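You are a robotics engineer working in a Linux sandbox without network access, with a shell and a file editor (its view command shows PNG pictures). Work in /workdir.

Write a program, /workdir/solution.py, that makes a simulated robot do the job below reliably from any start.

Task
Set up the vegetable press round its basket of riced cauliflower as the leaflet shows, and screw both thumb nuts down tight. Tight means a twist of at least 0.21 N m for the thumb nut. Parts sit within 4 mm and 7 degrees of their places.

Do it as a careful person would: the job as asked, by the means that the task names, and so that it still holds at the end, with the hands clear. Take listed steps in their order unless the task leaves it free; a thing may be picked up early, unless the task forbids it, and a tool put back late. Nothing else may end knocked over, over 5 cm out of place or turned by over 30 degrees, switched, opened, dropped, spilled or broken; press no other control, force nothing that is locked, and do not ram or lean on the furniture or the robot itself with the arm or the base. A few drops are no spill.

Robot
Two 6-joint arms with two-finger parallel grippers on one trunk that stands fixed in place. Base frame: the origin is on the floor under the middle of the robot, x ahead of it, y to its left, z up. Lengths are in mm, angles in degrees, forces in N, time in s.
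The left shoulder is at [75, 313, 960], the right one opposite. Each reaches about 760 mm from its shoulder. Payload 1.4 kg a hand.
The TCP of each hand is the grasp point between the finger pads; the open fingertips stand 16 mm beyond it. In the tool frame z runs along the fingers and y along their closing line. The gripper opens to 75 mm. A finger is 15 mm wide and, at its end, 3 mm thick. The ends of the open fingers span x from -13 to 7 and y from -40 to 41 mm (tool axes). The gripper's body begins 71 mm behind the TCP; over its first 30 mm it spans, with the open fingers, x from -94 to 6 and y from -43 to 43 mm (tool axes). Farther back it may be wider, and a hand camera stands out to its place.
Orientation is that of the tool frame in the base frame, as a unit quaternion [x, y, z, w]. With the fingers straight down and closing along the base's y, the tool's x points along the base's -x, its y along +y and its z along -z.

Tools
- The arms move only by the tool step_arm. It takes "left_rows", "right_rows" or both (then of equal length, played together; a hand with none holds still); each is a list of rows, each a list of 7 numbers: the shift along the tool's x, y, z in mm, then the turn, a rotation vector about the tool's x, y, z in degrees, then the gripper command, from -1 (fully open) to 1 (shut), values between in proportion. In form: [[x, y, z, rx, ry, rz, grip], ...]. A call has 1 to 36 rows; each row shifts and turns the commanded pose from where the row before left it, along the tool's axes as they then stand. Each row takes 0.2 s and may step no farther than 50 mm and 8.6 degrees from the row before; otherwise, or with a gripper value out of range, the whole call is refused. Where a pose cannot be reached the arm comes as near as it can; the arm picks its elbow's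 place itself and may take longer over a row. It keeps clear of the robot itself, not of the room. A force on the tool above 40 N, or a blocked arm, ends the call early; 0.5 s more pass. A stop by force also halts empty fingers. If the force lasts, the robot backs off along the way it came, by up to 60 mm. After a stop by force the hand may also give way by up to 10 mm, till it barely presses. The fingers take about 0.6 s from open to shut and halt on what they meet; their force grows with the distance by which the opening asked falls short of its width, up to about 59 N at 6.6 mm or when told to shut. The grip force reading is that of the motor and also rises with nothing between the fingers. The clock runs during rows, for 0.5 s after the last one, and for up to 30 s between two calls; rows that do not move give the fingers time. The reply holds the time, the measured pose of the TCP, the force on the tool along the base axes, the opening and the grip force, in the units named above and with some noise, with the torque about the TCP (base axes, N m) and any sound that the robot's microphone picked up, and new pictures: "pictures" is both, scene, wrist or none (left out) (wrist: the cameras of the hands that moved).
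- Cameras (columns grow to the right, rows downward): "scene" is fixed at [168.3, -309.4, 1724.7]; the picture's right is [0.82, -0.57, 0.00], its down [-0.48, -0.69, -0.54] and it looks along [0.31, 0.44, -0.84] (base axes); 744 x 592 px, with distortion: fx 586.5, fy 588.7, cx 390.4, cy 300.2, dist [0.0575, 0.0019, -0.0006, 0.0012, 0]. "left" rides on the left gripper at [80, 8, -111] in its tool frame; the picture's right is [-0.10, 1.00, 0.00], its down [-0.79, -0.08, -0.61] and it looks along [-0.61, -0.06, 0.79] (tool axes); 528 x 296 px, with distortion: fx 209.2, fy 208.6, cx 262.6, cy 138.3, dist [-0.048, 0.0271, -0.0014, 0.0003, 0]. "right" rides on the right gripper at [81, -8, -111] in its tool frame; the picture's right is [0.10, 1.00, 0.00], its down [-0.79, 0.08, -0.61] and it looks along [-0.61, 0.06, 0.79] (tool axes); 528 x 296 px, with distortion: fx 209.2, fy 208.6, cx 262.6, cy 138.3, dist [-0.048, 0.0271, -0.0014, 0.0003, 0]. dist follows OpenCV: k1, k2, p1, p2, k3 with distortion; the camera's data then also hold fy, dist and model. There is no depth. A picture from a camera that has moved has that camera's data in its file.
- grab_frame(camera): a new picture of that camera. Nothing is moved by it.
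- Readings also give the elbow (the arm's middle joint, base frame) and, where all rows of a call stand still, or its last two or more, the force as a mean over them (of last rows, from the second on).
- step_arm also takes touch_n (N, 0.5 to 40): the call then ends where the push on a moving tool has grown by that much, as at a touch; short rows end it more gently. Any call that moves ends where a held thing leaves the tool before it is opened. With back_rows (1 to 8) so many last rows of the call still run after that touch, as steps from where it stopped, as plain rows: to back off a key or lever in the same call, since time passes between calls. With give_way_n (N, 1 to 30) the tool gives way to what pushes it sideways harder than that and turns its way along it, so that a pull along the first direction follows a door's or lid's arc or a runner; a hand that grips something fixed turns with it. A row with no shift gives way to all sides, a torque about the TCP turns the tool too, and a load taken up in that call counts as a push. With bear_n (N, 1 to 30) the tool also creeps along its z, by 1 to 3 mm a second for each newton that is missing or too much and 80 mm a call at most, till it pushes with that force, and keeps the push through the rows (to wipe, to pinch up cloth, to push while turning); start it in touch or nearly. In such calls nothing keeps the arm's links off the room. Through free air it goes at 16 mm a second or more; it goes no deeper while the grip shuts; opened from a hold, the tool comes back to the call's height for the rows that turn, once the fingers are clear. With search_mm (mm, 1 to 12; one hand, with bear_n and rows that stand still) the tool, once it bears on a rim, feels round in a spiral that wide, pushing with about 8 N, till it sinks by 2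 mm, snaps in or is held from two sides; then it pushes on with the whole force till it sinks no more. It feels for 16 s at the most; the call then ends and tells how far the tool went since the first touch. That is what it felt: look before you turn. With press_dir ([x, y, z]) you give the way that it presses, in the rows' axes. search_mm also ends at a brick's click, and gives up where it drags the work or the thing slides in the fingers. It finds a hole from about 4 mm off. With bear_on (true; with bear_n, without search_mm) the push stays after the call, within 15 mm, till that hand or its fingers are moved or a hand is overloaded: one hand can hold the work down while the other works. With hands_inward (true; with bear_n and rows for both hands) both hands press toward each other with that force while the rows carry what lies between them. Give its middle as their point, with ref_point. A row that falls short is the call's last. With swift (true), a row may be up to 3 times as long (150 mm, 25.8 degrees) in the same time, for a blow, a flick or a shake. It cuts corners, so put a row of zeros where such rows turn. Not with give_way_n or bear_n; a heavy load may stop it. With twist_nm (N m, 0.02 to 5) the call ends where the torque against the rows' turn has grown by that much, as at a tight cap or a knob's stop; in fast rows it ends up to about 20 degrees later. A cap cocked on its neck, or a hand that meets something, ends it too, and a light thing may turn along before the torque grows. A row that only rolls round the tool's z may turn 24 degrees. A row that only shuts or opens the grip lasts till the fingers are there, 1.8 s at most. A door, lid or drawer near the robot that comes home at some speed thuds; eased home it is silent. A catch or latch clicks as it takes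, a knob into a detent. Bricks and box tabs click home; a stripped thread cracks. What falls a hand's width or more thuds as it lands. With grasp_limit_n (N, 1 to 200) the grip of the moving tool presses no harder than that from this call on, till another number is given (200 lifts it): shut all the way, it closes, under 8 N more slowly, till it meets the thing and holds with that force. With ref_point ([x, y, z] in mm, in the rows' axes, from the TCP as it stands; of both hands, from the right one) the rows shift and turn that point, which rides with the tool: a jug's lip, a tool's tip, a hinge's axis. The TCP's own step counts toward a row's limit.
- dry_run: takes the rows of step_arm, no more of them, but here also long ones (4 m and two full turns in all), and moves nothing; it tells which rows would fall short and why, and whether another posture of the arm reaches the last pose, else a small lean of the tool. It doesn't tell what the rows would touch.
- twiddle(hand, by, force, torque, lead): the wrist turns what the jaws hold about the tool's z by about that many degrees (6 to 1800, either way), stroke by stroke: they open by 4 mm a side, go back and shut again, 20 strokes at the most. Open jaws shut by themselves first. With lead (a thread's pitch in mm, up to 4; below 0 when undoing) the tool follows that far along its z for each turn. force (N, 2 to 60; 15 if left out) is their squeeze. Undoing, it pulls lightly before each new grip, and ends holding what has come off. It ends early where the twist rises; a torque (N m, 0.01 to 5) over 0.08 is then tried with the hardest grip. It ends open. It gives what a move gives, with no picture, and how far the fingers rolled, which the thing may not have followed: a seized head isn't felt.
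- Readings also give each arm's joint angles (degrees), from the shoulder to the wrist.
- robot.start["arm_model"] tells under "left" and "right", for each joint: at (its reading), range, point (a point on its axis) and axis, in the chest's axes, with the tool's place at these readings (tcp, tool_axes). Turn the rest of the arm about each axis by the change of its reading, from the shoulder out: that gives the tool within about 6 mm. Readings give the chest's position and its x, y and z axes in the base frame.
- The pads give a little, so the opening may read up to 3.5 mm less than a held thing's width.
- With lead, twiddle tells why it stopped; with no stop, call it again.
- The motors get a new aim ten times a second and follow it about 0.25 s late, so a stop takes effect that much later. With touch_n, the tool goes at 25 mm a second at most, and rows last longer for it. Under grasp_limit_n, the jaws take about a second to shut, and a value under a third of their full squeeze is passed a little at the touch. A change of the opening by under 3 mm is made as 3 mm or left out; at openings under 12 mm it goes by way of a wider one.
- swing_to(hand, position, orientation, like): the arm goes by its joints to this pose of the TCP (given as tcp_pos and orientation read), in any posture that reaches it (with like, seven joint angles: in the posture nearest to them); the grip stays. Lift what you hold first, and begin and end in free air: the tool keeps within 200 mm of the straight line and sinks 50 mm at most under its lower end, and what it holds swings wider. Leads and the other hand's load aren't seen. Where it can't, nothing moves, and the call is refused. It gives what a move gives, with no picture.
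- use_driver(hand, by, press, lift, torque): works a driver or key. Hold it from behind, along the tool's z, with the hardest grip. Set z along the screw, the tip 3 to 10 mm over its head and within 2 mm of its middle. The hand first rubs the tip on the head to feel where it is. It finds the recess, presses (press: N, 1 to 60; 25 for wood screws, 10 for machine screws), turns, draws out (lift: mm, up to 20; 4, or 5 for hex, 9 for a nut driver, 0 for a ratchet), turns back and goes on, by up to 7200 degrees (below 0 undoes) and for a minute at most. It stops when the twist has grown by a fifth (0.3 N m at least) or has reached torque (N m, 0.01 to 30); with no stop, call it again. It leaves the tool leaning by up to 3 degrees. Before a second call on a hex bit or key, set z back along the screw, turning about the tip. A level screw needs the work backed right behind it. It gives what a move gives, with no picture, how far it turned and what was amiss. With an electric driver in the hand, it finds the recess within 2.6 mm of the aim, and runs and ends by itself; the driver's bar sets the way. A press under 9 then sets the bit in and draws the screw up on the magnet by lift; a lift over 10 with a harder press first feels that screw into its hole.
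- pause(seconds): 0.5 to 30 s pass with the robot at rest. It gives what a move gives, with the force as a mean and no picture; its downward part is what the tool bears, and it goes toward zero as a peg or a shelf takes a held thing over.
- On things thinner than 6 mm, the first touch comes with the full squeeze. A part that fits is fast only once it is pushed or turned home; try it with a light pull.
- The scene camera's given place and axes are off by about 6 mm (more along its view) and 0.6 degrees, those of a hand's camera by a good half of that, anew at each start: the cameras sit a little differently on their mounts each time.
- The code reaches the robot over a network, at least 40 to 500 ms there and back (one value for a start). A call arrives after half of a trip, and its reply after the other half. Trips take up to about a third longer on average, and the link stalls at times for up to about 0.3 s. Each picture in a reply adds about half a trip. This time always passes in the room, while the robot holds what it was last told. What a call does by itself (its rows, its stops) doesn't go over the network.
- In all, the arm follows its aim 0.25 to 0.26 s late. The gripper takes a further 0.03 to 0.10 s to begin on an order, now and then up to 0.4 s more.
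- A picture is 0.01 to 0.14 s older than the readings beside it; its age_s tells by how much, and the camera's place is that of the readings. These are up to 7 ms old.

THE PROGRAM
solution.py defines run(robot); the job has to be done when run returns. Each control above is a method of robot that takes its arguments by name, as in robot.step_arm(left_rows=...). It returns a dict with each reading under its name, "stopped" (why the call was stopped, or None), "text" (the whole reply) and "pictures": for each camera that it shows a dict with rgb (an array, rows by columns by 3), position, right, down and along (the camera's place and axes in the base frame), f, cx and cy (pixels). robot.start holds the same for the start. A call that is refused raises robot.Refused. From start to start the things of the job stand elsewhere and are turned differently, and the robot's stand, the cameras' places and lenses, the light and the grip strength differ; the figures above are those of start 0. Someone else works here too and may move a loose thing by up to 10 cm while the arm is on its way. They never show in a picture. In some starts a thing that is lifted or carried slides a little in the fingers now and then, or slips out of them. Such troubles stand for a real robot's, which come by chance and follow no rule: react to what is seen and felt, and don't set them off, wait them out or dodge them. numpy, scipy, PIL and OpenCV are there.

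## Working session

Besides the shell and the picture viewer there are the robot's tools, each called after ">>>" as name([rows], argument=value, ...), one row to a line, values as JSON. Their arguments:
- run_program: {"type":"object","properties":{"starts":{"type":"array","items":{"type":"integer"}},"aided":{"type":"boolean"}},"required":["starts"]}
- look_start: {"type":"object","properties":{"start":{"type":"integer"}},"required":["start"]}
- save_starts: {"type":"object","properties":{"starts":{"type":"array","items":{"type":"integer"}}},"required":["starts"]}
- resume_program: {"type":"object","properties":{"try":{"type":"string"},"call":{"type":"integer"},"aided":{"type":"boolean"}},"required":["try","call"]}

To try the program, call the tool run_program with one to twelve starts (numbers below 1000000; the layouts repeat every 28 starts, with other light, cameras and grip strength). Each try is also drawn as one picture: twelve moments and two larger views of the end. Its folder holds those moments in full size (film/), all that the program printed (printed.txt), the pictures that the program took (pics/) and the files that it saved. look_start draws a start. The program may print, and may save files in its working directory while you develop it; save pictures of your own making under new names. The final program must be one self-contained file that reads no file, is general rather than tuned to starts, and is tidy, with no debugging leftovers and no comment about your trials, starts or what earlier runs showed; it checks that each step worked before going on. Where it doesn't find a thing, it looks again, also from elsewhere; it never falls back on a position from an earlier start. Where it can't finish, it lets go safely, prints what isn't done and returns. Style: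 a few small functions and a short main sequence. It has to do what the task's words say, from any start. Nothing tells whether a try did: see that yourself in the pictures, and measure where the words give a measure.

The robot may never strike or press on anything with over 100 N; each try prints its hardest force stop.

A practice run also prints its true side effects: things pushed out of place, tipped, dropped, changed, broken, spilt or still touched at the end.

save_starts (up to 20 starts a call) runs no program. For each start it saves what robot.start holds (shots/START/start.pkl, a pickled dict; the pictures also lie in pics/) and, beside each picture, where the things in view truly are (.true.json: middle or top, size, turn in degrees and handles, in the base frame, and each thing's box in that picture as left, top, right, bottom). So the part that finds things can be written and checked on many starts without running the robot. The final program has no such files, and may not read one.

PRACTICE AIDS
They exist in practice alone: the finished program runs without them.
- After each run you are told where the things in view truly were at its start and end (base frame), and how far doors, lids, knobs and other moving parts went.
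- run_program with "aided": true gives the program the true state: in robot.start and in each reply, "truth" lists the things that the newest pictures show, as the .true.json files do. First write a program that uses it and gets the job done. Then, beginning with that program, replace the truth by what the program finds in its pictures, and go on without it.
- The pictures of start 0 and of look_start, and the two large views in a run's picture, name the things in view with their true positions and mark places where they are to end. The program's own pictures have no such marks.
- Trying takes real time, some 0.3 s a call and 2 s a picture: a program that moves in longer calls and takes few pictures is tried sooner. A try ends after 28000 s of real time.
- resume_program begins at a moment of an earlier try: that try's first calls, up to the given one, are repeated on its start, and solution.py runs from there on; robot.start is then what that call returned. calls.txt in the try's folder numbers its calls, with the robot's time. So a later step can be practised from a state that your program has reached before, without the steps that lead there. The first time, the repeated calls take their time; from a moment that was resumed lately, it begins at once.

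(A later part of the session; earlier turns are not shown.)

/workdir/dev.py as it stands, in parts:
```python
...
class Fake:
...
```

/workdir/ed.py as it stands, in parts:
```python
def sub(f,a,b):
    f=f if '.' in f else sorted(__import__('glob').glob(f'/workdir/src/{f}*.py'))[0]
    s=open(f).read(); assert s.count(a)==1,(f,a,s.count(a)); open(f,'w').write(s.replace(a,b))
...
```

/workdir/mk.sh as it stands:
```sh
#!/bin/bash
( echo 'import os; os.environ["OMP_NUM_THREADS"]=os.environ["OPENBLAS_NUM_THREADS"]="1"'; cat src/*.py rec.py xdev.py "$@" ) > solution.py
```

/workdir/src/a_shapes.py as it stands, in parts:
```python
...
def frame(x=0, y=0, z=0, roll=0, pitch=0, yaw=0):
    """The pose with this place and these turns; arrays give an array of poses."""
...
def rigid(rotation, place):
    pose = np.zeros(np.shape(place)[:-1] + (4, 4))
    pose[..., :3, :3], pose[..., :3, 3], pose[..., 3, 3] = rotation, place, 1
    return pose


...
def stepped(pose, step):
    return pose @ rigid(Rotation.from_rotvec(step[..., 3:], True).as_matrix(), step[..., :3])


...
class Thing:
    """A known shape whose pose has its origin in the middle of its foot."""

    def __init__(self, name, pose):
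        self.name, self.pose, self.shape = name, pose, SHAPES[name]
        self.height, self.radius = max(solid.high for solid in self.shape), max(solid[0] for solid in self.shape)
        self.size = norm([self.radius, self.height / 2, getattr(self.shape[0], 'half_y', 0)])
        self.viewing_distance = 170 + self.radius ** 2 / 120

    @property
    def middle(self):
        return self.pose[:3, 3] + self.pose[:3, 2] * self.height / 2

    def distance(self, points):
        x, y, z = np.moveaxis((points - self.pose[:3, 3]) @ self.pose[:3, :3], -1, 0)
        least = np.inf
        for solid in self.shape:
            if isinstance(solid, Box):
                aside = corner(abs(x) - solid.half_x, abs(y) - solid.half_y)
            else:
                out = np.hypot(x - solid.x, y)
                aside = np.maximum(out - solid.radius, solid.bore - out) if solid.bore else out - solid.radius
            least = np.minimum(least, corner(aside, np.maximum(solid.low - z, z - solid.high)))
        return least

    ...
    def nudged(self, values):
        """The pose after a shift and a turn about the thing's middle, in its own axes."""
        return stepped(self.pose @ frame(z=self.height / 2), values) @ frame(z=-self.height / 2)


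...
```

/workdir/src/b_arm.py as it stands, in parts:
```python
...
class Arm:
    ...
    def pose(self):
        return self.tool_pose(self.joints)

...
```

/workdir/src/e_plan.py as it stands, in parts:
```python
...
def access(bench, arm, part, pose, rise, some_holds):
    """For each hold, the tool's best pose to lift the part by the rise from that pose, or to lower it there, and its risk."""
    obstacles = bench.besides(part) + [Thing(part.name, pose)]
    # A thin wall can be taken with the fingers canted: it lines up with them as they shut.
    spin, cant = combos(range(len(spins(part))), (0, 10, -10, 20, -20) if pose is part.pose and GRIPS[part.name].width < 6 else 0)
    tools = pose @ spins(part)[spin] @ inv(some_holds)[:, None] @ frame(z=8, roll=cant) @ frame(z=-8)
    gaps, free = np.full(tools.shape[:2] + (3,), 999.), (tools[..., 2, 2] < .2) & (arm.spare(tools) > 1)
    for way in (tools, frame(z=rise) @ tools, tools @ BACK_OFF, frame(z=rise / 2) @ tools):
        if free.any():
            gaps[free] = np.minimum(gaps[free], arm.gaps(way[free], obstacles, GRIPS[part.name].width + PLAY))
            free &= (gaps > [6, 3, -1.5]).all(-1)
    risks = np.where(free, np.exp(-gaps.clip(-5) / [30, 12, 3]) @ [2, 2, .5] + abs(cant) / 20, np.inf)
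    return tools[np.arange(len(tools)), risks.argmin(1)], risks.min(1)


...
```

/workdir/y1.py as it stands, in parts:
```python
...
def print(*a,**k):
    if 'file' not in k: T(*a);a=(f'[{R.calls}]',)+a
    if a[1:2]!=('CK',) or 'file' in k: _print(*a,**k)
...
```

```bash
cd /workdir && cat src/f_work.py main.txt; cat y1.py xdev.py
```

```text
# ---------------------------------------------------------------- handling the parts

HELD_SPREAD = np.array([4, 4, 4, 5, 5, 3])
PUSH = 3.5  # N with which a part is eased into its place


def take(bench, arm, part, hold, views):
    """Grips the part in that hold, after a last look from the hand itself, and lifts it."""
    width = GRIPS[part.name].width
    tool = access(bench, arm, part, part.pose, 30, hold[None])[0][0]
    grasp = inv(part.pose) @ tool
    bench.park(arm.other)
    arm.set_opening(width + PLAY)
    bench.move(arm, tool @ BACK_OFF)
    view = arm.look()
    refine(views + [view], part, bench.things, LOOSE_SPREAD / 2, (2, 1, 1))
    if len(view.edges(part, bench.things)) > 40 and matcher([view], part, bench.things)(part.pose, 1) < .13:
        raise Failed(f'the {part.name} is no longer where it was')
    tool, arm.engaged = part.pose @ grasp, True
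    arm.settle(tool @ frame(z=-22), 2)
    arm.follow([tool], pace=4)
    arm.settle(tool)
    if norm(step_between(arm.pose, tool)[:3]) > 4.5:
        raise Failed(f'the fingers do not get round the {part.name}')
    arm.set_opening(0)
    if not .85 * width - 1.5 < arm.width < width + 5:
        raise Failed(f'the fingers have not got hold of the {part.name}')
    arm.load, arm.origin, arm.hold = part, tool @ hold, frame(*step_between(arm.pose, tool)[:3] * [1, 0, 1]) @ hold
    arm.follow([frame(z=30) @ tool], pace=10)


def let_go(arm):
    """Opens the fingers a little and draws them back."""
    width, arm.load = max(arm.width, GRIPS[arm.load.name].width if arm.load else 0), None
    if not arm.opening:
        arm.set_opening(min(width + PLAY, OPEN))
    arm.follow([arm.pose @ BACK_OFF], pace=10)
    arm.engaged = False


def lower(arm, tool, step):
    """Lowers the load step by step towards that pose of the tool, easing it on where it sticks; returns the way that is left."""
    left, push = (arm.pose - tool)[2, 3], 0
    while left > 1:
        arm.follow([frame(z=left - 2 if push else max(left - step, -1.5)) @ tool], pace=2, push=push)
        before, left = left, min(left, (arm.pose - tool)[2, 3])
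        stuck = left > before - 1
        if stuck and push:
            break
        push = PUSH * stuck
    if arm.push:
        arm.follow([frame(z=left - 1) @ tool], push=0)
    return left


def put_down(bench, arm, goal):
    """Sets the load down on the table or on a board, about as the goal tells."""
    points = carry(goal, arm.load.skin())
    tool = frame(z=(ground(points, bench.slabs) - points[:, 2]).max()) @ goal @ inv(arm.hold)
    bench.move(arm, frame(z=30) @ tool)
    arm.settle(frame(z=8) @ tool)
    lower(arm, tool, 4)
    let_go(arm)


def align(bench, arm, goal):
    """Brings the load to the goal over the press, by both hands' views of the load and the press."""
    part, earlier, match = arm.load, [], 0
    bench.move(arm, frame(z=10) @ goal @ inv(arm.hold))
    for attempt in range(4):
        own = arm.look()
        views = [arm.other.look() if match > .25 else bench.watch(arm.other, part.pose[:3, 3], part.viewing_distance + 20, earlier + [own]), own]
        for view in views:
            anchor(view, [bench.base], bench.things)
        match, earlier = refine(views, part, bench.things, HELD_SPREAD / (2 if match > .25 else 1), (6, 4, 3, 2, 1, 1)), earlier + views[:1]
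        change = abs(step_between(arm.pose @ arm.hold, part.pose)).max()
        if match > .25:
            arm.hold = inv(arm.pose) @ part.pose
            if attempt and change < 2.5:
                break
            arm.settle(goal @ inv(arm.hold), 2)
    part.pose = arm.pose @ arm.hold
    bench.park(arm.other)


def feel_in(arm, tool, depth, reach):
    """Tries the likeliest spots round that pose of the tool, one by one, until the load sinks in by the depth; returns the pose that did it."""
    shifts = np.stack(combos(*2 * [np.arange(-4, 4.1, .25) * reach]), 1)
    odds, drift = np.exp(-norm(shifts, axis=1) / reach), np.zeros(2)
    for _ in range(25):
        shift = shifts[(np.exp(-(cdist(shifts, shifts) / reach) ** 2) @ odds).argmax()]
        above = frame(*(shift - drift)) @ tool
        arm.settle(frame(z=3) @ above, 1)
        left = lower(arm, frame(z=-depth - 2) @ above, 5)
        reached = (arm.pose - tool)[:2, 3]
        if left < 2:
            return frame(*reached) @ tool
        arm.follow([frame(z=4) @ above], push=0)
        if (arm.pose - tool)[2, 3] < -1:
            return frame(*reached) @ tool
        odds *= 1 - .85 * np.exp(-(norm(shifts - reached, axis=1) / reach) ** 4)
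        drift += (reached - shift) / 2
    raise Failed(f'the {arm.load.name} does not go in')


def set_in(bench, arm, seat):
    """Lowers the load into its seat as far as the hand can follow it, and lets go."""
    part = arm.load
    tool = access(bench, arm, part, seat.at(seat.safe), seat.rise, arm.hold[None])[0][0]
    mouth = frame(z=seat.mouth - seat.safe) @ tool @ arm.hold
    align(bench, arm, frame(z=8) @ mouth)
    depth = seat.mouth - seat.bottom
    tool = feel_in(arm, mouth @ inv(arm.hold), min(7, .65 * depth), 1.5)
    way = frame(z=-np.linspace(0, depth, 16)) @ tool
    free = (arm.gaps(np.array([way, way @ BACK_OFF]), bench.obstacles(arm), arm.width + PLAY) > [6, 6, 0]).all((0, 2))
    with suppress(Failed):
        lower(arm, frame(z=-max(depth * (free.cumprod().sum() - 1) / 15, seat.mouth - seat.safe)) @ tool, 7)
    let_go(arm)


def seated(bench, part, seat):
    """Looks whether a part that was last near its seat sits in it."""
    place, last = seat.at(seat.bottom), part.pose
    for _ in range(2 * (norm((last - place)[:2, 3]) < 25)):
        part.pose = place
        views = bench.circle_round(part.middle, part.viewing_distance + 20)
        for view in views:
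            anchor(view, [bench.base], bench.things)
        match = refine(views, part, bench.things, LOOSE_SPREAD * [.5, .5, 1, .7, .7, .3], (4, 3, 2, 1))
        if match > .2 and norm((part.pose - place)[:3, 3]) < 5 and lean(part.pose) < 6:
            part.pose = place
            return True
    return False


def free_hand(bench, arm):
    """Puts down what the hand still holds, or draws the fingers back from what they were about to take."""
    if arm.load:
        arm.follow([frame(z=15) @ arm.pose], pace=5)
        choices = [access(bench, arm, arm.load, pose, 30, arm.hold[None]) for pose in (arm.origin, *rests(bench, arm.load, 10))]
        put_down(bench, arm, min(choices, key=lambda choice: choice[1])[0][0] @ arm.hold)
    elif arm.engaged:
        let_go(arm)


def move_on(bench, part, seat):
    """Takes a loose part to its seat or, where no one hold will do for that, to a better place to take it from."""
    views = bench.locate(part)
    leg = seat.leg(part)
    if leg.risk > RELAY + .5:
        leg = seat.leg(part, 14)
    if leg.risk == np.inf:
        raise Failed(f'neither hand can take the {part.name} to its place')
    take(bench, leg.arm, part, leg.hold, views)
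    if leg.goal is None:
        set_in(bench, leg.arm, seat)
    else:
        put_down(bench, leg.arm, leg.goal)


def fit_part(bench, part, seat):
    for _ in range(12):
        try:
            for arm in bench.arms:
                free_hand(bench, arm)
            if seated(bench, part, seat):
                bench.loose.remove(part)
                bench.fitted.append(part)
                return
            move_on(bench, part, seat)
        except Failed as trouble:
            print(f'Trying again: {trouble}.')
    raise Failed(f'the {part.name} could not be fitted')


def fit_parts(bench, name):
    """Does one step of the leaflet; of a pair, each part goes to the rod that suits it better."""
    parts, seats = [part for part in bench.loose if part.name == name], seats_for(bench, name)
    if len(seats) > 1:
        seats = min(seats, seats[::-1], key=lambda order: sum(min(seat.leg(part).risk, 2 * RELAY) for part, seat in zip(parts, order)))
    for part, seat in zip(parts, seats):
        fit_part(bench, part, seat)


# ---------------------------------------------------------------- the thumb nuts

PITCH, THREAD = 1.25, 8.3  # the rods' pitch, and how far a nut runs down until it is tight
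TIGHT = .5  # N m as read, which leaves room for the joints' friction


def swing(bench, arm, nut):
    """The longest run of poses, 5 degrees apart, in which the hand can turn the nut clockwise."""
    some_holds, drawbacks = holds(nut.name)
    tools = frame(*nut.pose[:3, 3], yaw=np.arange(0, -720, -5)) @ inv(some_holds)[:, None]
    free = (arm.gaps(np.array([tools, frame(z=-THREAD) @ tools]), bench.besides(nut), GRIPS[nut.name].width + PLAY) > [30, 15, 3]).all((0, -1))
    runs = free.cumsum(1) - np.maximum.accumulate(free.cumsum(1) * ~free, 1)
    best, last = np.unravel_index((runs - 30 * drawbacks[:, None]).argmax(), runs.shape)
    return tools[best, last + 1 - runs[best, last]:last + 1]


def stroke(arm, way, step):
    """Grips the nut and turns it along the way, feeling the twist after each step; returns the poses passed and whether it is tight."""
    width = GRIPS['thumb nut'].width
    arm.settle(way[0], 1.5)
    arm.set_opening(0)
    if abs(arm.width - width) > 5:
        raise Failed('the fingers have not got hold of the thumb nut')
    for end in range(1 + step, len(way) + 1, step):
        arm.follow(way[end - step:end][::-3][::-1], push=0)
        if tight := arm.reading('wrist_torque')[2] > TIGHT:
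            break
    arm.set_opening(width + PLAY)
    return way[:end], tight


def screw(bench, nut, travel, gently):
    """Turns the nut down, stroke by stroke, by that travel or until it is tight; tells whether it is."""
    arm, way = max(((arm, swing(bench, arm, nut)) for arm in bench.arms), key=lambda choice: len(choice[1]))
    if len(way) < 6:
        raise Failed('neither hand has room to turn the thumb nut')
    passed, tight, poses_left = way[:len(way) // 2], False, int(travel / PITCH * 72)
    bench.park(arm.other)
    arm.set_opening(GRIPS[nut.name].width + PLAY)
    bench.move(arm, passed[-1] @ BACK_OFF)
    arm.engaged = True
    while poses_left > 4 and not tight:
        arm.follow(passed[::3][::-1])
        passed, tight = stroke(arm, way[:poses_left], 1 if gently else len(way[1:poses_left]))
        down, poses_left = frame(z=(1 - len(passed)) * PITCH / 72), poses_left + 1 - len(passed)
        way, passed, nut.pose = down @ way, down @ passed, down @ nut.pose
    let_go(arm)
    return tight


def tighten_nuts(bench):
    """Runs both nuts down to their collars, so that the bar stays level, and then screws each one tight."""
    nuts = [part for part in bench.fitted if part.name == 'thumb nut']
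    for nut in nuts:
        screw(bench, nut, THREAD - 2, gently=False)
    for nut in nuts:
        if not screw(bench, nut, 7, gently=True):
            raise Failed('a thumb nut does not get tight')


# ---------------------------------------------------------------- the job

def withdraw(bench):
    """Leaves both hands empty and clear of everything."""
    for finish in (free_hand, Bench.park) if bench.base else ():
        for arm in bench.arms:
            with suppress(Failed):
                finish(bench, arm)


def run(robot):
    bench = Bench(robot)
    try:
        bench.survey()
        for name in STEPS:
            fit_parts(bench, name)
        tighten_nuts(bench)
    except Failed as trouble:
        missing = [name for name in STEPS if sum(part.name == name for part in bench.fitted) <= (name in PAIRED)]
        print(f'Stopped: {trouble}. Not done:', *(f'fitting a {name},' for name in missing), 'tightening the thumb nuts.')
    withdraw(bench)
# instrumented full run
LIMIT=3500
import sys
_out=open('trace.txt','w');R=None
def T(*a):
    print(f'[{R.calls}]',*a,file=_out,flush=True)
_print=print
def print(*a,**k):
    if 'file' not in k: T(*a);a=(f'[{R.calls}]',)+a
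    if a[1:2]!=('CK',) or 'file' in k: _print(*a,**k)
def shot(tag,v,*things):
    R.note(shot=tag,call=v.call,items=[(t.name,inv(v.camera)@t.pose) for t in things])
def wrap(owner,name):
    def deco(g):
        f=getattr(owner,name) if owner else globals()[name]
        h=lambda *a,**k:g(f,*a,**k)
        setattr(owner,name,h) if owner else globals().__setitem__(name,h)
    return deco
@wrap(Arm,'look')
def _(f,a):
    v=f(a);v.call=len(R.log)-1;return v
@wrap(None,'spot')
def _(f,views,name,places,*a):
    r=f(views,name,places,*a);T('   spot',name,len(views),len(places),round(r[0],2),Thing(name,r[1]).middle.round(),round(lean(r[1])));return r
@wrap(None,'refine')
def _(f,views,part,things,spread,blurs):
    who=sys._getframe(2).f_code.co_name;p=part.pose;m=f(views,part,things,spread,blurs)
    T('   refine',who,round(m,2),np.array([matcher([v],part,things)(part.pose,1) for v in views]),'d',(part.pose-p)[:3,3].round(1),step_between(p,part.pose)[3:].round(1),'lean',round(lean(part.pose),1),*(['err']+[v.error[:3].round(1) for v in views] if views[0].error.any() else []))
    if who!='inspect' or len(blurs)==3:
        for v in views[-1 if who=='take' else 0:]: shot(who,v,part,*([t for t in things if t.name=='base'] if v.error.any() else []))
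    return m
@wrap(None,'take')
def _(f,b,a,part,hold,views):
    T(' take',part.name,a.name,'tilt',round((270-np.degrees(np.arctan2(hold[2,0],hold[2,2])))%360-90),part.middle.round(),round(lean(part.pose)));f(b,a,part,hold,views);T('   width',a.width,(a.hold-hold)[:3,3].round(1))
@wrap(None,'lower')
def _(f,a,tool,step):
    c=R.calls;z=(a.pose-tool)[2,3];r=f(a,tool,step);T('   lower',sys._getframe(2).f_code.co_name,round(z,1),'left',round(r,1),R.calls-c,'calls',(a.pose-tool)[:3,3].round(1),(a.pose@a.hold)[:3,3].round(1));return r
@wrap(None,'stroke')
def _(f,a,way,step):
    c=len(R.log);r=f(a,way,step);T('   stroke',a.name,round(180-lean(way[0])),len(r[0])*5,r[1],*[f"{o[a.name+'_wrist_torque'][2]:.2f}" for n,k,o,t in R.log[c:] if o and o[a.name+'_gripper_force']>20]);return r
@wrap(Arm,'play')
def _(f,a,*x,**k):
    try: return f(a,*x,**k)
    finally:
        s=[l for l in a.reply['text'].split('\n') if l and not l.startswith(('left','right','chest','time','pic'))]
        if s: T('   !',s)
def main(r):
    global R;R=r;b=resumed(r)
    try:
        if not b: b=Bench(r);b.survey();checkpoint(b,'survey');T(*[a.errors.round(1) for a in b.arms])
        for name in STEPS:
            if any(t.name==name for t in b.loose): T('==',name);fit_parts(b,name);checkpoint(b,name)
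            if name==LAST: break
        else: tighten_nuts(b)
        print('done')
    except Failed as trouble: print(f'Not done: {trouble}.')
    withdraw(b)
LAST=None
import pickle, time
np.set_printoptions(suppress=True,linewidth=200,precision=2)
NAMES={'press base':'base','press basket':'basket','spring collar':'collar','parts board':'board','press leaflet':'leaflet'}
def true_things(lst):
    out=[]
    for t in lst:
        n=NAMES.get(t['name'],t['name'])
        T=frame(*t['centre'],yaw=t['yaw'],pitch=t['tilt'])@frame(z=-t['size'][2]/2)
        if n=='board': T=T@frame(yaw=90)
        if n=='leaflet': T=frame(*t['centre'][:2],740,yaw=t['yaw']+90)@frame(-95,pitch=31)
        if n in('base','board'): T[2,3]=740
        elif t['tilt']==0: T[2,3]=t['foot_top_z'][0]
        th=Thing(n,T);th.raw=t;out.append(th)
    return out
def layout(i):
    import json
    T={}
    for c in ('scene','left','right'):
        for t in json.load(open(f'/workdir/shots/{i%28}/pics/000_{c}.true.json'))['things']: T[(t['name'],tuple(t['centre']))]=t
    return true_things(T.values())
def say(a,t=''):
    o=a.reply
    print(f'[{a.robot.calls}]',t,a.name[0],a.pose[:3,3].round(1),o[a.name+'_wrist_force'],o[a.name+'_wrist_torque'],o[a.name+'_width'],o[a.name+'_gripper_force'],(o['stopped'] or '').split(':')[-1][:40],[l for l in o['text'].split('\n') if l and not l.startswith(('left','right','chest','time','stop'))] or '')
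def run(robot):
    r=Rec(robot)
    try: main(r)
    finally: r.save()
def which(r):
    return min(range(28),key=lambda i:norm(layout(i)[0].pose[:2,3]-r.base.pose[:2,3])+sum(min(norm(t.pose[:2,3]-b.pose[:2,3]) for b in r.boards) for t in layout(i) if t.name=='board'))
def truth_frame(b,L):
    A=np.array([t.pose[:2,3] for t in [L[0]]+[t for t in L if t.name=='board']]);B=np.array([min([t.pose[:2,3] for t in [b.base]+b.boards],key=lambda q:norm(q-p)) for p in A])
    a,c=(A-A.mean(0))@[1,1j],(B-B.mean(0))@[1,1j]
    return frame(*B.mean(0),yaw=np.angle((c*a.conj()).sum(),True))@frame(*-A.mean(0))
def seed(b,n):
    L=layout(n);M=truth_frame(b,L);b.loose=[Thing(t.name,M@t.pose) for t in L if t.name in GRIPS]
def checkpoint(b,tag):
    r=b.arms[0].robot;keep=[a.reply for a in b.arms]
    for a in b.arms: a.robot=None;a.reply={k:v for k,v in a.reply.items() if k!='pictures'}
    things=lambda L:[(t.name,t.pose) for t in L]
    S=dict(calls=r.calls,arms=[{k:v for k,v in a.__dict__.items() if k not in('other','load','robot')} for a in b.arms],loads=[b.loose.index(a.load) if a.load else None for a in b.arms],base=b.base.pose,**{k:things(getattr(b,k)) for k in('furniture','boards','loose','fitted')})
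    for a,k in zip(b.arms,keep): a.robot=r;a.reply=k
    os.makedirs('ck',exist_ok=True);pickle.dump(S,open(f'ck/{r.calls}.pkl','wb'));print('CK',r.calls,tag)
def restore(r,path):
    S=pickle.load(open(path,'rb'));b=Bench.__new__(Bench);b.arms=(Arm.__new__(Arm),Arm.__new__(Arm));b.rng=np.random.default_rng(0);b.base=Thing('base',S['base'])
    for k in('furniture','boards','loose','fitted'): setattr(b,k,[Thing(*t) for t in S[k]])
    for a,o,d,l in zip(b.arms,b.arms[::-1],S['arms'],S['loads']): a.push=0;a.__dict__.update(d,robot=r,other=o,load=None if l is None else b.loose[l]);a.errors=np.r_[a.errors,0][:19]
    if r is not None: r.calls=S['calls']
    return b
def resumed(r):
    """the checkpoint whose readings are those of robot.start"""
    import glob
    if r.start['time']<5: return None
    def d(p):
        o=max((a['reply'] for a in pickle.load(open(p,'rb'))['arms']),key=lambda o:o['time'])
        return sum(norm(np.subtract(o[h+'_tcp_pos'],r.start[h+'_tcp_pos'])) for h in('left','right'))+abs(o['time']-r.start['time'])/5
    p=min(glob.glob('/workdir/runs/*/ck/*.pkl'),key=d);print('resumed',p[14:],round(d(p),1));return restore(r,p)
```

```bash
cd /workdir; cat ed.py; cat dev.py; cat p1.py p4.py p3.py; cat rec.py; cat tr.sh; cat shots.py
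```

```text
def sub(f,a,b):
    f=f if '.' in f else sorted(__import__('glob').glob(f'/workdir/src/{f}*.py'))[0]
    s=open(f).read(); assert s.count(a)==1,(f,a,s.count(a)); open(f,'w').write(s.replace(a,b))
def span(f,a,z,b):
    """replace from a up to (not including) z; z=None: to the end"""
    f=f if '.' in f else sorted(__import__('glob').glob(f'/workdir/src/{f}*.py'))[0]
    s=open(f).read(); assert s.count(a)==1,(f,a,s.count(a)); i=s.index(a); j=s.index(z,i+1) if z else len(s); open(f,'w').write(s[:i]+b+s[j:])
import os; os.environ["OMP_NUM_THREADS"]=os.environ["OPENBLAS_NUM_THREADS"]="1"
import glob,pickle,json,time,sys
for _f in sorted(glob.glob('/workdir/src/*.py')): exec(compile(open(_f).read(),_f,'exec'))
np.set_printoptions(suppress=True,linewidth=200,precision=2)
NAMES={'press base':'base','press basket':'basket','spring collar':'collar','parts board':'board','press leaflet':'leaflet'}
def true_things(lst):
    out=[]
    for t in lst:
        n=NAMES.get(t['name'],t['name'])
        T=frame(*t['centre'],yaw=t['yaw'],pitch=t['tilt'])@frame(z=-t['size'][2]/2)
        if n=='board': T=T@frame(yaw=90)
        if n=='leaflet': T=frame(*t['centre'][:2],740,yaw=t['yaw']+90)@frame(-95,pitch=31)
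        if n in('base','board'): T[2,3]=740
        elif t['tilt']==0: T[2,3]=t['foot_top_z'][0]
        th=Thing(n,T);th.raw=t;out.append(th)
    return out
def layout(i):
    T={}
    for c in ('scene','left','right'):
        for t in json.load(open(f'/workdir/shots/{i%28}/pics/000_{c}.true.json'))['things']: T[(t['name'],tuple(t['centre']))]=t
    return true_things(T.values())
class Fake:
    def __init__(s,i): s.start=pickle.load(open(f'/workdir/shots/{i}/start.pkl','rb'))
def load(run):
    p=glob.glob(f'/workdir/runs/{run}/log.pkl') or glob.glob(f'/workdir/runs/{run}*/log.pkl')
    L=pickle.load(open(p[0],'rb'))
    for n,k,o,t in L:
        if isinstance(o,dict) and o.get('pictures'):
            for c,p in o['pictures'].items(): p['rgb']=cv2.imdecode(p['rgb'],1)
    return L
def pics(L):
    out=[];last=L[0][2]
    for i,(n,k,o,t) in enumerate(L):
        if isinstance(o,dict) and 'left_tcp_pos' in o: last=o
        if isinstance(o,dict) and o.get('pictures'):
            for c,p in o['pictures'].items(): out.append(dict(p,cam=c,state=last,i=i,truth=o.get('truth')))
    return out
def mosaic(ims,cols,name,scale=1,labels=None):
    ims=[cv2.resize(np.ascontiguousarray(i),None,fx=scale,fy=scale,interpolation=cv2.INTER_CUBIC if scale>=1 else cv2.INTER_AREA) for i in ims]
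    h=max(i.shape[0] for i in ims);w=max(i.shape[1] for i in ims)
    rows=-(-len(ims)//cols); M=np.zeros((rows*h,cols*w,3),np.uint8)
    for k,i in enumerate(ims):
        if labels is not None:
            cv2.putText(i,str(labels[k]),(3,13),0,.45,(0,0,0),3,cv2.LINE_AA);cv2.putText(i,str(labels[k]),(3,13),0,.45,(255,255,0),1,cv2.LINE_AA)
        M[k//cols*h:k//cols*h+i.shape[0],k%cols*w:k%cols*w+i.shape[1]]=i
    cv2.imwrite('/workdir/v/'+name+'.png',M[:,:,::-1])
def overlay(v,items,centre=None,half=None,s=3):
    """items: (pose in camera, edges)"""
    if centre is None: u=np.zeros(2,int);size=(528*s,210*s)
    else: u=np.round(centre).astype(int)-half;size=(int(2*half*s),)*2
    im=cv2.warpAffine(v.picture['rgb'],np.array([[s,0,-u[0]*s],[0,s,-u[1]*s]],float),size,flags=cv2.INTER_CUBIC)
    for k,(P,E) in enumerate(items):
        for q in v.project(carry(P,E[:,:3])):
            if abs(q).max()<2000: cv2.circle(im,tuple(np.round((q-u)*s*16).astype(int).tolist()),12,[(0,255,255),(255,0,255),(255,255,0)][k%3],-1,cv2.LINE_AA,4)
    return im
cv2.setNumThreads(1)
class Log:
    def __init__(s,run):
        s.L=load(run);s.start=s.L[0][2] if s.L[0][2]['time']<5 else pickle.load(open(sorted(glob.glob(f'/workdir/runs/*_{run.split("_")[1]}/log.pkl'))[0],'rb'))[0][2];s.P=[p for p in pics(s.L) if p['cam']!='scene' and p['i']];s.arms={h:Arm(s,h) for h in('left','right')};s.n=int(run.split('start')[1]);s.arms['left'].other=s.arms['right'];s.arms['right'].other=s.arms['left']
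        lag={h:0 for h in s.arms};q={h:a.joints[0] for h,a in s.arms.items()};s.lag=[]
        for n,k,o,t in s.L:
            if 'left_tcp_pos' in o:
                for h,a in s.arms.items():
                    if h+'_rows' in k: a.reply=o;j=solve_joints(a.side,a.read_pose)[0];lag[h]=np.clip(lag[h]+q[h]-j,-SLACK[0],SLACK[0]);q[h]=j
            s.lag.append(dict(lag))
    def view(s,p):
        a=s.arms[p['cam']];a.reply=a.other.reply=p['state'];a.lag[0]=s.lag[p['i']][p['cam']];return View(a,p)
def runs(p): return sorted([os.path.basename(d) for d in glob.glob(f'/workdir/runs/{p}_*') if os.path.exists(d+'/log.pkl')])
_x=open('/workdir/xdev.py').read();exec(_x[_x.index('def truth_frame'):_x.index('def resumed')])
def trace(run,first,last=None,hand=None):
    L=load(run)
    for i,(n,k,o,t) in list(enumerate(L))[first:last]:
        for h in ('left','right'):
            if (h+'_rows' in k or k.get('hand')==h) and hand in(None,h):
                print(i,h[0],len(k.get(h+'_rows',[])),*[f'{x}={y}' for x,y in k.items() if 'rows' not in x and x!='press_dir'],o[h+'_tcp_pos'],o[h+'_wrist_force'],o[h+'_width'],o['stopped'] or '')

SURVEYS=['008_start0','015_start1','015_start2']+runs('025')+runs('026')+['008_start9','008_start16','008_start17','011_start8','015_start27']+runs('027')+runs('028')
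def surveyed(run):
    """bench without parts, survey views, true parts"""
    g=Log(run);arms=list(g.arms.values());N=[k for n,k,o,t in g.L if n=='note' and 'errors' in k]
    if N:
        b=Bench(g);T=[Thing(*x) for x in N[0]['things']];b.base=T[0];b.boards=T[1:3];b.furniture+=[Thing('leaflet', b.boards[0].pose @ frame(195, pitch=31))];E=N[0]['errors']
    else: b=restore(None,first_ck(run));E=[a.errors for a in b.arms]
    for a,e in zip(arms,E): a.errors=np.r_[e,0][:19]
    b.arms=arms;b.loose=[];V=[g.view(p) for p in g.P[:28 if run<'027' else 30]]
    if run<'025': calibrate(arms,V,b.things,b.things,(3,2,2,1.5))
    L=layout(g.n);M=truth_frame(b,L);T=[]
    for t in L:
        if t.name in GRIPS: t.pose=M@t.pose;T.append(t)
    return b,V,T
def seen_bench(i):
    b=Bench(Fake(i))
    if i==26:
        L=layout(i);b.base=L[0];b.boards=sorted([t for t in L if t.name=='board'],key=lambda t:-t.pose[1,3])
    else:
        L=[Thing(*x) for x in pickle.load(open(f'/workdir/seen/{i}.pkl','rb'))];b.base=L[0];b.boards=L[1:3]
        for a,e in zip(b.arms,pickle.load(open(f'/workdir/seen/e{i}.pkl','rb'))): a.errors=np.r_[e,0][:19]
    b.loose=[t for t in L if t.name in GRIPS];b.furniture+=[t for t in L if t.name=='leaflet']+[Thing('wall', b.boards[-1].pose @ frame(y=-390))]
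    return b
def calls(run): return [x for x in pickle.load(open(f'/workdir/runs/{run}/log.pkl','rb')) if x[0]!='note']
def tr2(run,a,b,off=0):
    L=calls(run)
    for i in range(a,b+1):
        n,k,o,t=L[i-off];h='left' if 'left_rows' in k else 'right';print(i,h[0],len(k[h+'_rows']),np.sum(k[h+'_rows'],0)[:6].round().astype(int),o[h+'_tcp_pos'],o[h+'_wrist_force'],o[h+'_width'],np.round(o[h+'_joint angles']).astype(int),(o['stopped'] or '')[:60])
def first_ck(run):
    n=run.split('start')[1]
    C=glob.glob(f'/workdir/runs/{run}/ck/*.pkl')
    return min(C,key=lambda p:int(os.path.basename(p)[:-4]))
def run_bench(run):
    g=Log(run);b=restore(None,first_ck(run))
    for a,o in zip(g.arms.values(),b.arms): a.errors=o.errors
    b.arms=list(g.arms.values());g.at={p['i']:p for p in g.P}
    return b,g
def notes(g,tag): return [k for n,k,o,t in g.L if n=='note' and k.get('shot')==tag]
from dev import *
from scipy.optimize import linear_sum_assignment
for i in (range(int(sys.argv[1]),28,2) if len(sys.argv)==2 else map(int,sys.argv[2:])):
    b=seen_bench(i)
    s=f'{i:2d}';t0=time.time()
    for n in STEPS:
        S=seats_for(b,n);P=[t for t in b.loose if t.name==n];G=[[q.leg(p) for q in S] for p in P]
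        for r,c in zip(*linear_sum_assignment(np.clip([[g.risk for g in row] for row in G],0,6))):
            part,seat,g=P[r],S[c],G[r][c];t=f" {n.split()[-1][:3]}{'' if lean(part.pose)<15 else round(lean(part.pose))}:"
            if g.risk<1.5: t=''
            for k in range(3):
                if g.risk>RELAY+1: g=seat.leg(part,14)
                if t: t+=f"{g.arm.name[0]}{(180-np.degrees(np.arctan2(g.hold[2,0],g.hold[2,2]))+180)%360-180:.0f}/{g.risk:.1f},"
                if g.goal is None or g.risk>99: break
                part.pose=g.goal if lean(g.goal)>40 and lean(g.goal)<140 else frame(*Thing(n,g.goal).middle[:2],ground(g.goal[None,:3,3],b.slabs)[0],yaw=heading(g.goal[:,0]));g=seat.leg(part)
            s+=t;b.loose.remove(part);part.pose=seat.at(seat.bottom);b.fitted.append(part)
    print(s,f'{time.time()-t0:.0f}s',flush=True)
from dev import *
b=seen_bench(16);print([j['range'] for j in Fake(16).start['arm_model']['left']['joints']]);part=[t for t in b.loose if t.name=='spring'][0]
for n in list(STEPS)[:6]:
    t=[t for t in b.loose if t.name==n][0];b.loose.remove(t);s=seats_for(b,n)[0];t.pose=s.at(s.bottom);b.fitted.append(t)
GRIPS['spring']=Grip(17,(26,31),(6,1.5));H,D=holds('spring');tilt,h,d,_,_=combos(np.arange(-60,141,5),*GRIPS['spring'][1:])
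for a in b.arms:
    print(a.errors[:12].round(1))
    for cant in (0,15,-15):
        T=part.pose@spins(part)[:36]@inv(H)[:,None]@frame(z=8,roll=cant)@frame(z=-8);G=a.gaps(T,b.besides(part),29);m=(G-[6,3,-1.5]).min(-1)
        for k in np.argsort(-m.ravel())[:3]:
            i,j=np.unravel_index(k,m.shape);print(a.name,cant,tilt[i],h[i],d[i],j*10,G[i,j].round(1),a.read_joints(T[i,j]).round())
from dev import *
def plan_view(b,name='a'):
    x,y=np.mgrid[850:100:-1.5,750:-750:-1.5];im=np.full(x.shape+(3,),235,np.uint8)
    for z in (743,746,752,760,768,775,790,900):
        for t in b.furniture+b.things:
            im[t.distance(np.dstack([x,y,0*x+z]))<0]=np.random.default_rng(sum(map(ord,t.name))).integers(0,220,3)
    for a in b.arms: cv2.circle(im,(int((750-a.root[1,3])/1.5),495),8,(0,0,0),-1)
    for t in b.loose: cv2.putText(im,t.name.split()[-1],(int((750-t.middle[1])/1.5),int((850-t.middle[0])/1.5)),0,.4,(0,0,0))
    return im
if __name__=='__main__':
    b=seen_bench(16);mosaic([plan_view(b)],1,'a')
    for t in b.loose: print(t.name,t.middle.round(),round(lean(t.pose)),round(heading(t.pose[:,2])))
    print([t.raw for t in layout(16) if t.name=='spring'])
import pickle, time as _time, cv2 as _cv2
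LIMIT=1500
class Rec:
    def __init__(s, robot):
        s.r=robot; s.start=robot.start; s.Refused=robot.Refused; s.log=[('start',{},s._pack(robot.start),_time.time())]; s.calls=0
    def _pack(s,o):
        if not isinstance(o,dict): return o
        o=dict(o)
        if o.get('pictures'):
            o['pictures']={c:{**p,'rgb':_cv2.imencode('.png',p['rgb'][:210])[1]} for c,p in o['pictures'].items()}
        return o
    def __getattr__(s,n):
        f=getattr(s.r,n)
        def g(**k):
            if s.calls>LIMIT: raise SystemExit('LIMIT')
            o=f(**k); s.calls+=1; s.log.append((n,k,s._pack(o),_time.time())); return o
        return g
    def note(s,**k): s.log.append(('note',k,{},_time.time()))
    def save(s): pickle.dump(s.log,open('log.pkl','wb'))
#!/bin/bash
# tr.sh RUN FROM TO [regex]
sed 's/  */ /g;s/\[ /[/g;s/ \]/]/g' runs/$1/trace.txt | awk -F'[][]' -v a=$2 -v b=$3 '$2>=a && $2<=b' | grep -E "${4:-.}" | sed 's/ err .*//;s/refine //' | cut -c1-${W:-150}
"""shots.py run [tags] [first] [count] : crops round the noted things"""
from dev import *
def show(run,tags=None,first=0,count=40,name='a',size=200,cols=7,dots=True,only=None):
    g=Log(run);P={p['i']:p for p in pics(g.L) if p['cam']!='scene'};ims=[];labs=[]
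    N=[k for n,k,o,t in g.L if n=='note' and 'shot' in k and (not tags or k['shot'] in tags) and (not only or k['items'][0][0] in only)]
    for k in N[first:][:count]:
        v=g.view(P[k['call']]);T=[Thing(*x) for x in k['items']];px=v.project(carry(T[0].pose,T[0].skin())).clip(-50,580);half=int(np.ptp(px,axis=0).max()*.55+14)
        ims.append(overlay(v,[(t.pose,outline(t.shape,inv(t.pose)[:3,3],2+t.radius/20)) for t in T] if dots else [],(px.max(0)+px.min(0))/2,half,size/2/half));labs.append(f"{k['call']} {k['shot']}")
    mosaic(ims,cols,name,1,labs);print(len(N),'shots')
if __name__=='__main__':
    a=sys.argv[1:]+[None]*4;show(a[0],a[1] and a[1].split(','),int(a[2] or 0),int(a[3] or 35))
```

```bash
cd /workdir && python3 - <<'E'
from ed import *
sub('a','''    @property
    def middle(self):
        return self.pose[:3, 3] + self.pose[:3, 2] * self.height / 2
''','''    @property
    def middle(self):
        return self.pose[:3, 3] + self.pose[:3, 2] * self.height / 2

    @property
    def centred(self):
        return rigid(self.pose[:3, :3], self.middle)
''')
sub('a','stepped(self.pose @ frame(z=self.height / 2), values)','stepped(self.centred, values)')
sub('xdev.py','a.push=0;a.__dict__','a.push=0;a.engaged=False;a.origin=None;a.__dict__')
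sub('p4.py',"print([j['range'] for j in Fake(16).start['arm_model']['left']['joints']]);","print(Fake(16).start['arm_model']['left']);")
E
python3 p4.py; python3 p3.py
```

```text
{'at': [-8.72, 7.56, 0.0, 100.57, 72.15, 90.42, -8.34], 'range': [[-148.0, 173.0], [-88.0, 118.0], [0.0, 0.0], [2.0, 175.0], [-88.0, 88.0], [2.0, 178.0], [-118.0, 118.0]], 'point': [[60.0, 300.0, -40.9], [79.8, 303.0, 0.0], [79.8, 303.0, 0.0], [114.1, 308.3, 261.7], [362.7, 346.4, 242.5], [401.4, 352.3, 168.3], [362.1, 346.6, 133.2]], 'axis': [[0.0, 0.0, -1.0], [-0.1515, 0.9885, 0.0], [0.0, 0.0, 0.0], [-0.1515, 0.9885, 0.0], [-0.1515, 0.9885, 0.0], [0.9884, 0.1515, -0.0048], [0.0058, -0.0065, 1.0]], 'slides': [False, False, False, False, False, False, False], 'tcp': [317.4, 347.1, 2.5], 'tool_axes': [[-1.0, -0.0066, 0.0058], [-0.0066, 1.0, 0.0065], [-0.0058, 0.0065, -1.0]]}
[-0.4 -0.5 -0.2 -4.3 -1.1  4.7 -6.1  1.8 -0.3 -0.2 -0.6  0. ]
left 0 55 31 1.5 10 [ 9.8 12.4 24.7] [30. 82. 34. 15. 87. -7.]
left 0 55 26 1.5 10 [ 9.5  7.4 19.7] [30. 82. 34. 15. 87. -7.]
left 0 55 31 1.5 20 [ 6.  12.4 24.7] [32. 82. 33. 16. 97. -0.]
left 15 55 31 1.5 40 [40.3  9.2 22.5] [31. 80. 39. 11. 98. 11.]
left 15 55 31 1.5 30 [39.8  9.  22.5] [29. 80. 39. 11. 88.  4.]
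left 15 55 31 6.0 40 [25.7  5.3 18.7] [31. 81. 36. 12. 98. 11.]
left -15 55 31 1.5 340 [13.5  9.  22.5] [ 28.  82.  34.  15.  76. -25.]
left -15 55 31 1.5 350 [42.7  9.  22.5] [ 30.  79.  39.  11.  86. -18.]
left -15 55 31 1.5 0 [36.1  9.  22.5] [ 32.  80.  38.  11.  96. -12.]
[-0.7 -0.3  0.4 -1.2 -1.4 -0.7  5.8 -1.8  0.7 -0.  -1.1 -0. ]
right 0 40 26 1.5 50 [ 4.7  1.  19.8] [ 25.  78.  33.  33. 103.  16.]
right 0 40 31 1.5 50 [ 1.8  2.6 24.8] [ 25.  77.  32.  34. 103.  16.]
right 0 45 31 1.5 50 [106.1  -1.2  24.7] [ 26.  70.  50.  19. 105.  15.]
right 15 40 31 6.0 120 [24.9  4.3 17.6] [ 20.  77.  36.  32.  69. -43.]
right 15 40 26 6.0 120 [26.9  4.3 12.6] [ 20.  77.  36.  32.  69. -43.]
right 15 40 26 1.5 120 [30.   3.7 16.8] [ 20.  76.  37.  32.  69. -43.]
right -15 40 31 1.5 30 [90.3 14.2 21.8] [ 24.  71.  47.  23. 101.  29.]
right -15 40 31 6.0 30 [86.5 12.2 17.6] [ 24.  72.  46.  23. 101.  29.]
right -15 40 26 1.5 30 [91.7 11.9 16.8] [ 24.  71.  47.  22. 101.  29.]
drip pan [741.  64. 760.] 0 0
drain grid [612. 166. 760.] 0 0
basket [ 352. -486.  785.] 0 0
press plate [ 230. -348.  765.] 0 0
pusher block [482. 106. 778.] 0 0
cross bar [ 195. -491.  763.] 7 -74
spring [666. -54. 766.] 0 0
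collar [622. -71. 752.] 0 0
spring [ 453. -327.  758.] 0 0
collar [ 329. -305.  752.] 0 0
thumb nut [570.  -2. 758.] 0 0
thumb nut [ 273. -223.  758.] 0 0
[{'name': 'spring', 'centre': [656.0, -50.0, 766.0], 'size': [17.0, 17.0, 36.0], 'yaw': -44.0, 'tilt': 0, 'foot_top_z': [748.0, 784.0]}, {'name': 'spring', 'centre': [444.0, -324.0, 758.0], 'size': [17.0, 17.0, 36.0], 'yaw': -101.0, 'tilt': 0, 'foot_top_z': [740.0, 776.0], 'box': [251, 105, 260, 122]}]
```

View /workdir/v/a.png

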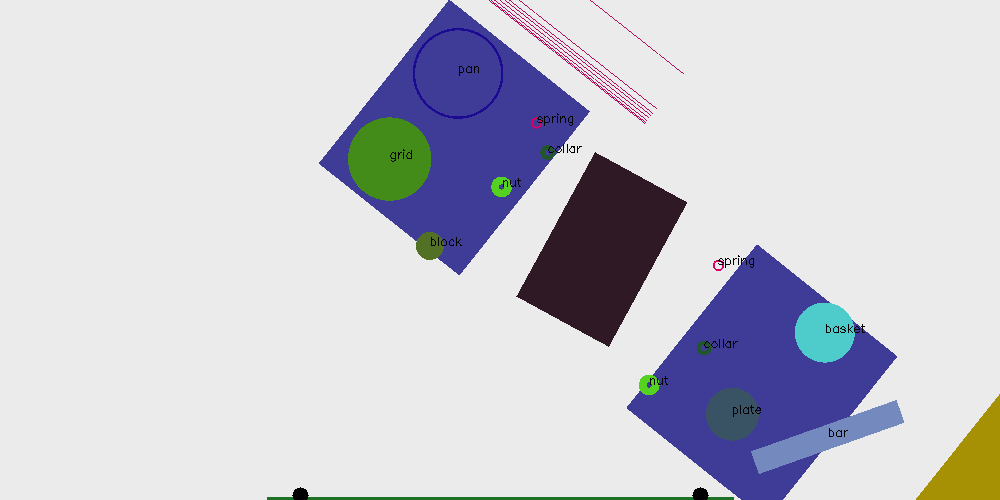

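```bash
cd /workdir && python3 - <<'E'
from ed import *
sub('e','''    # A thin wall can be taken with the fingers canted: it lines up with them as they shut.''','''    # A thin wall or a spring can be taken with the fingers canted: it lines up with them as they shut.''')
sub('e','GRIPS[part.name].width < 6 else 0','GRIPS[part.name].width < 20 else 0')
E
(python3 p1.py 0 > o0.txt & python3 p1.py 1 > o1.txt; wait); sort -n o0.txt o1.txt; ./mk.sh y1.py
```

```text
 0 bar:r20/3.3,l30/0.5, 14s
 1 18s
 2 16s
 3 bar:r10/4.2,l40/1.4, 17s
 4 15s
 5 col39:l-60/3.2, nut59:l-50/2.9, 20s
 6 19s
 7 bar:r45/2.8, col26:l-55/2.3, nut85:l95/2.3, 17s
 8 17s
 9 bar:r40/2.0, 20s
10 bar:r-10/3.6,l35/0.6, 18s
11 bar:r50/1.8, 15s
12 bar:r20/1.6, 20s
13 spr101:r-40/1.5, 17s
14 bar:r20/3.7,l35/0.9, 17s
15 bar:r5/3.2,l15/0.5, spr89:r-55/2.2, 20s
16 pan:l45/3.4, bar:r-15/3.7,r25/0.5, spr:r40/2.3, col:l50/1.6, 15s
17 bar:r15/4.5,l50/1.8, 14s
18 bar:r20/4.1,l35/0.9, spr110:l85/2.1, nut83:l105/5.8,l60/0.5, 19s
19 15s
20 18s
21 16s
22 17s
23 bar:r25/3.5,l30/0.5, nut89:r100/1.5, 15s
24 bar:r-5/3.8,l35/0.8, nut95:l-60/3.3, 16s
25 bar:r-5/3.4,r35/0.5, spr93:l-50/1.8, 17s
26 17s
27 nut45:l-55/1.7, 18s
```

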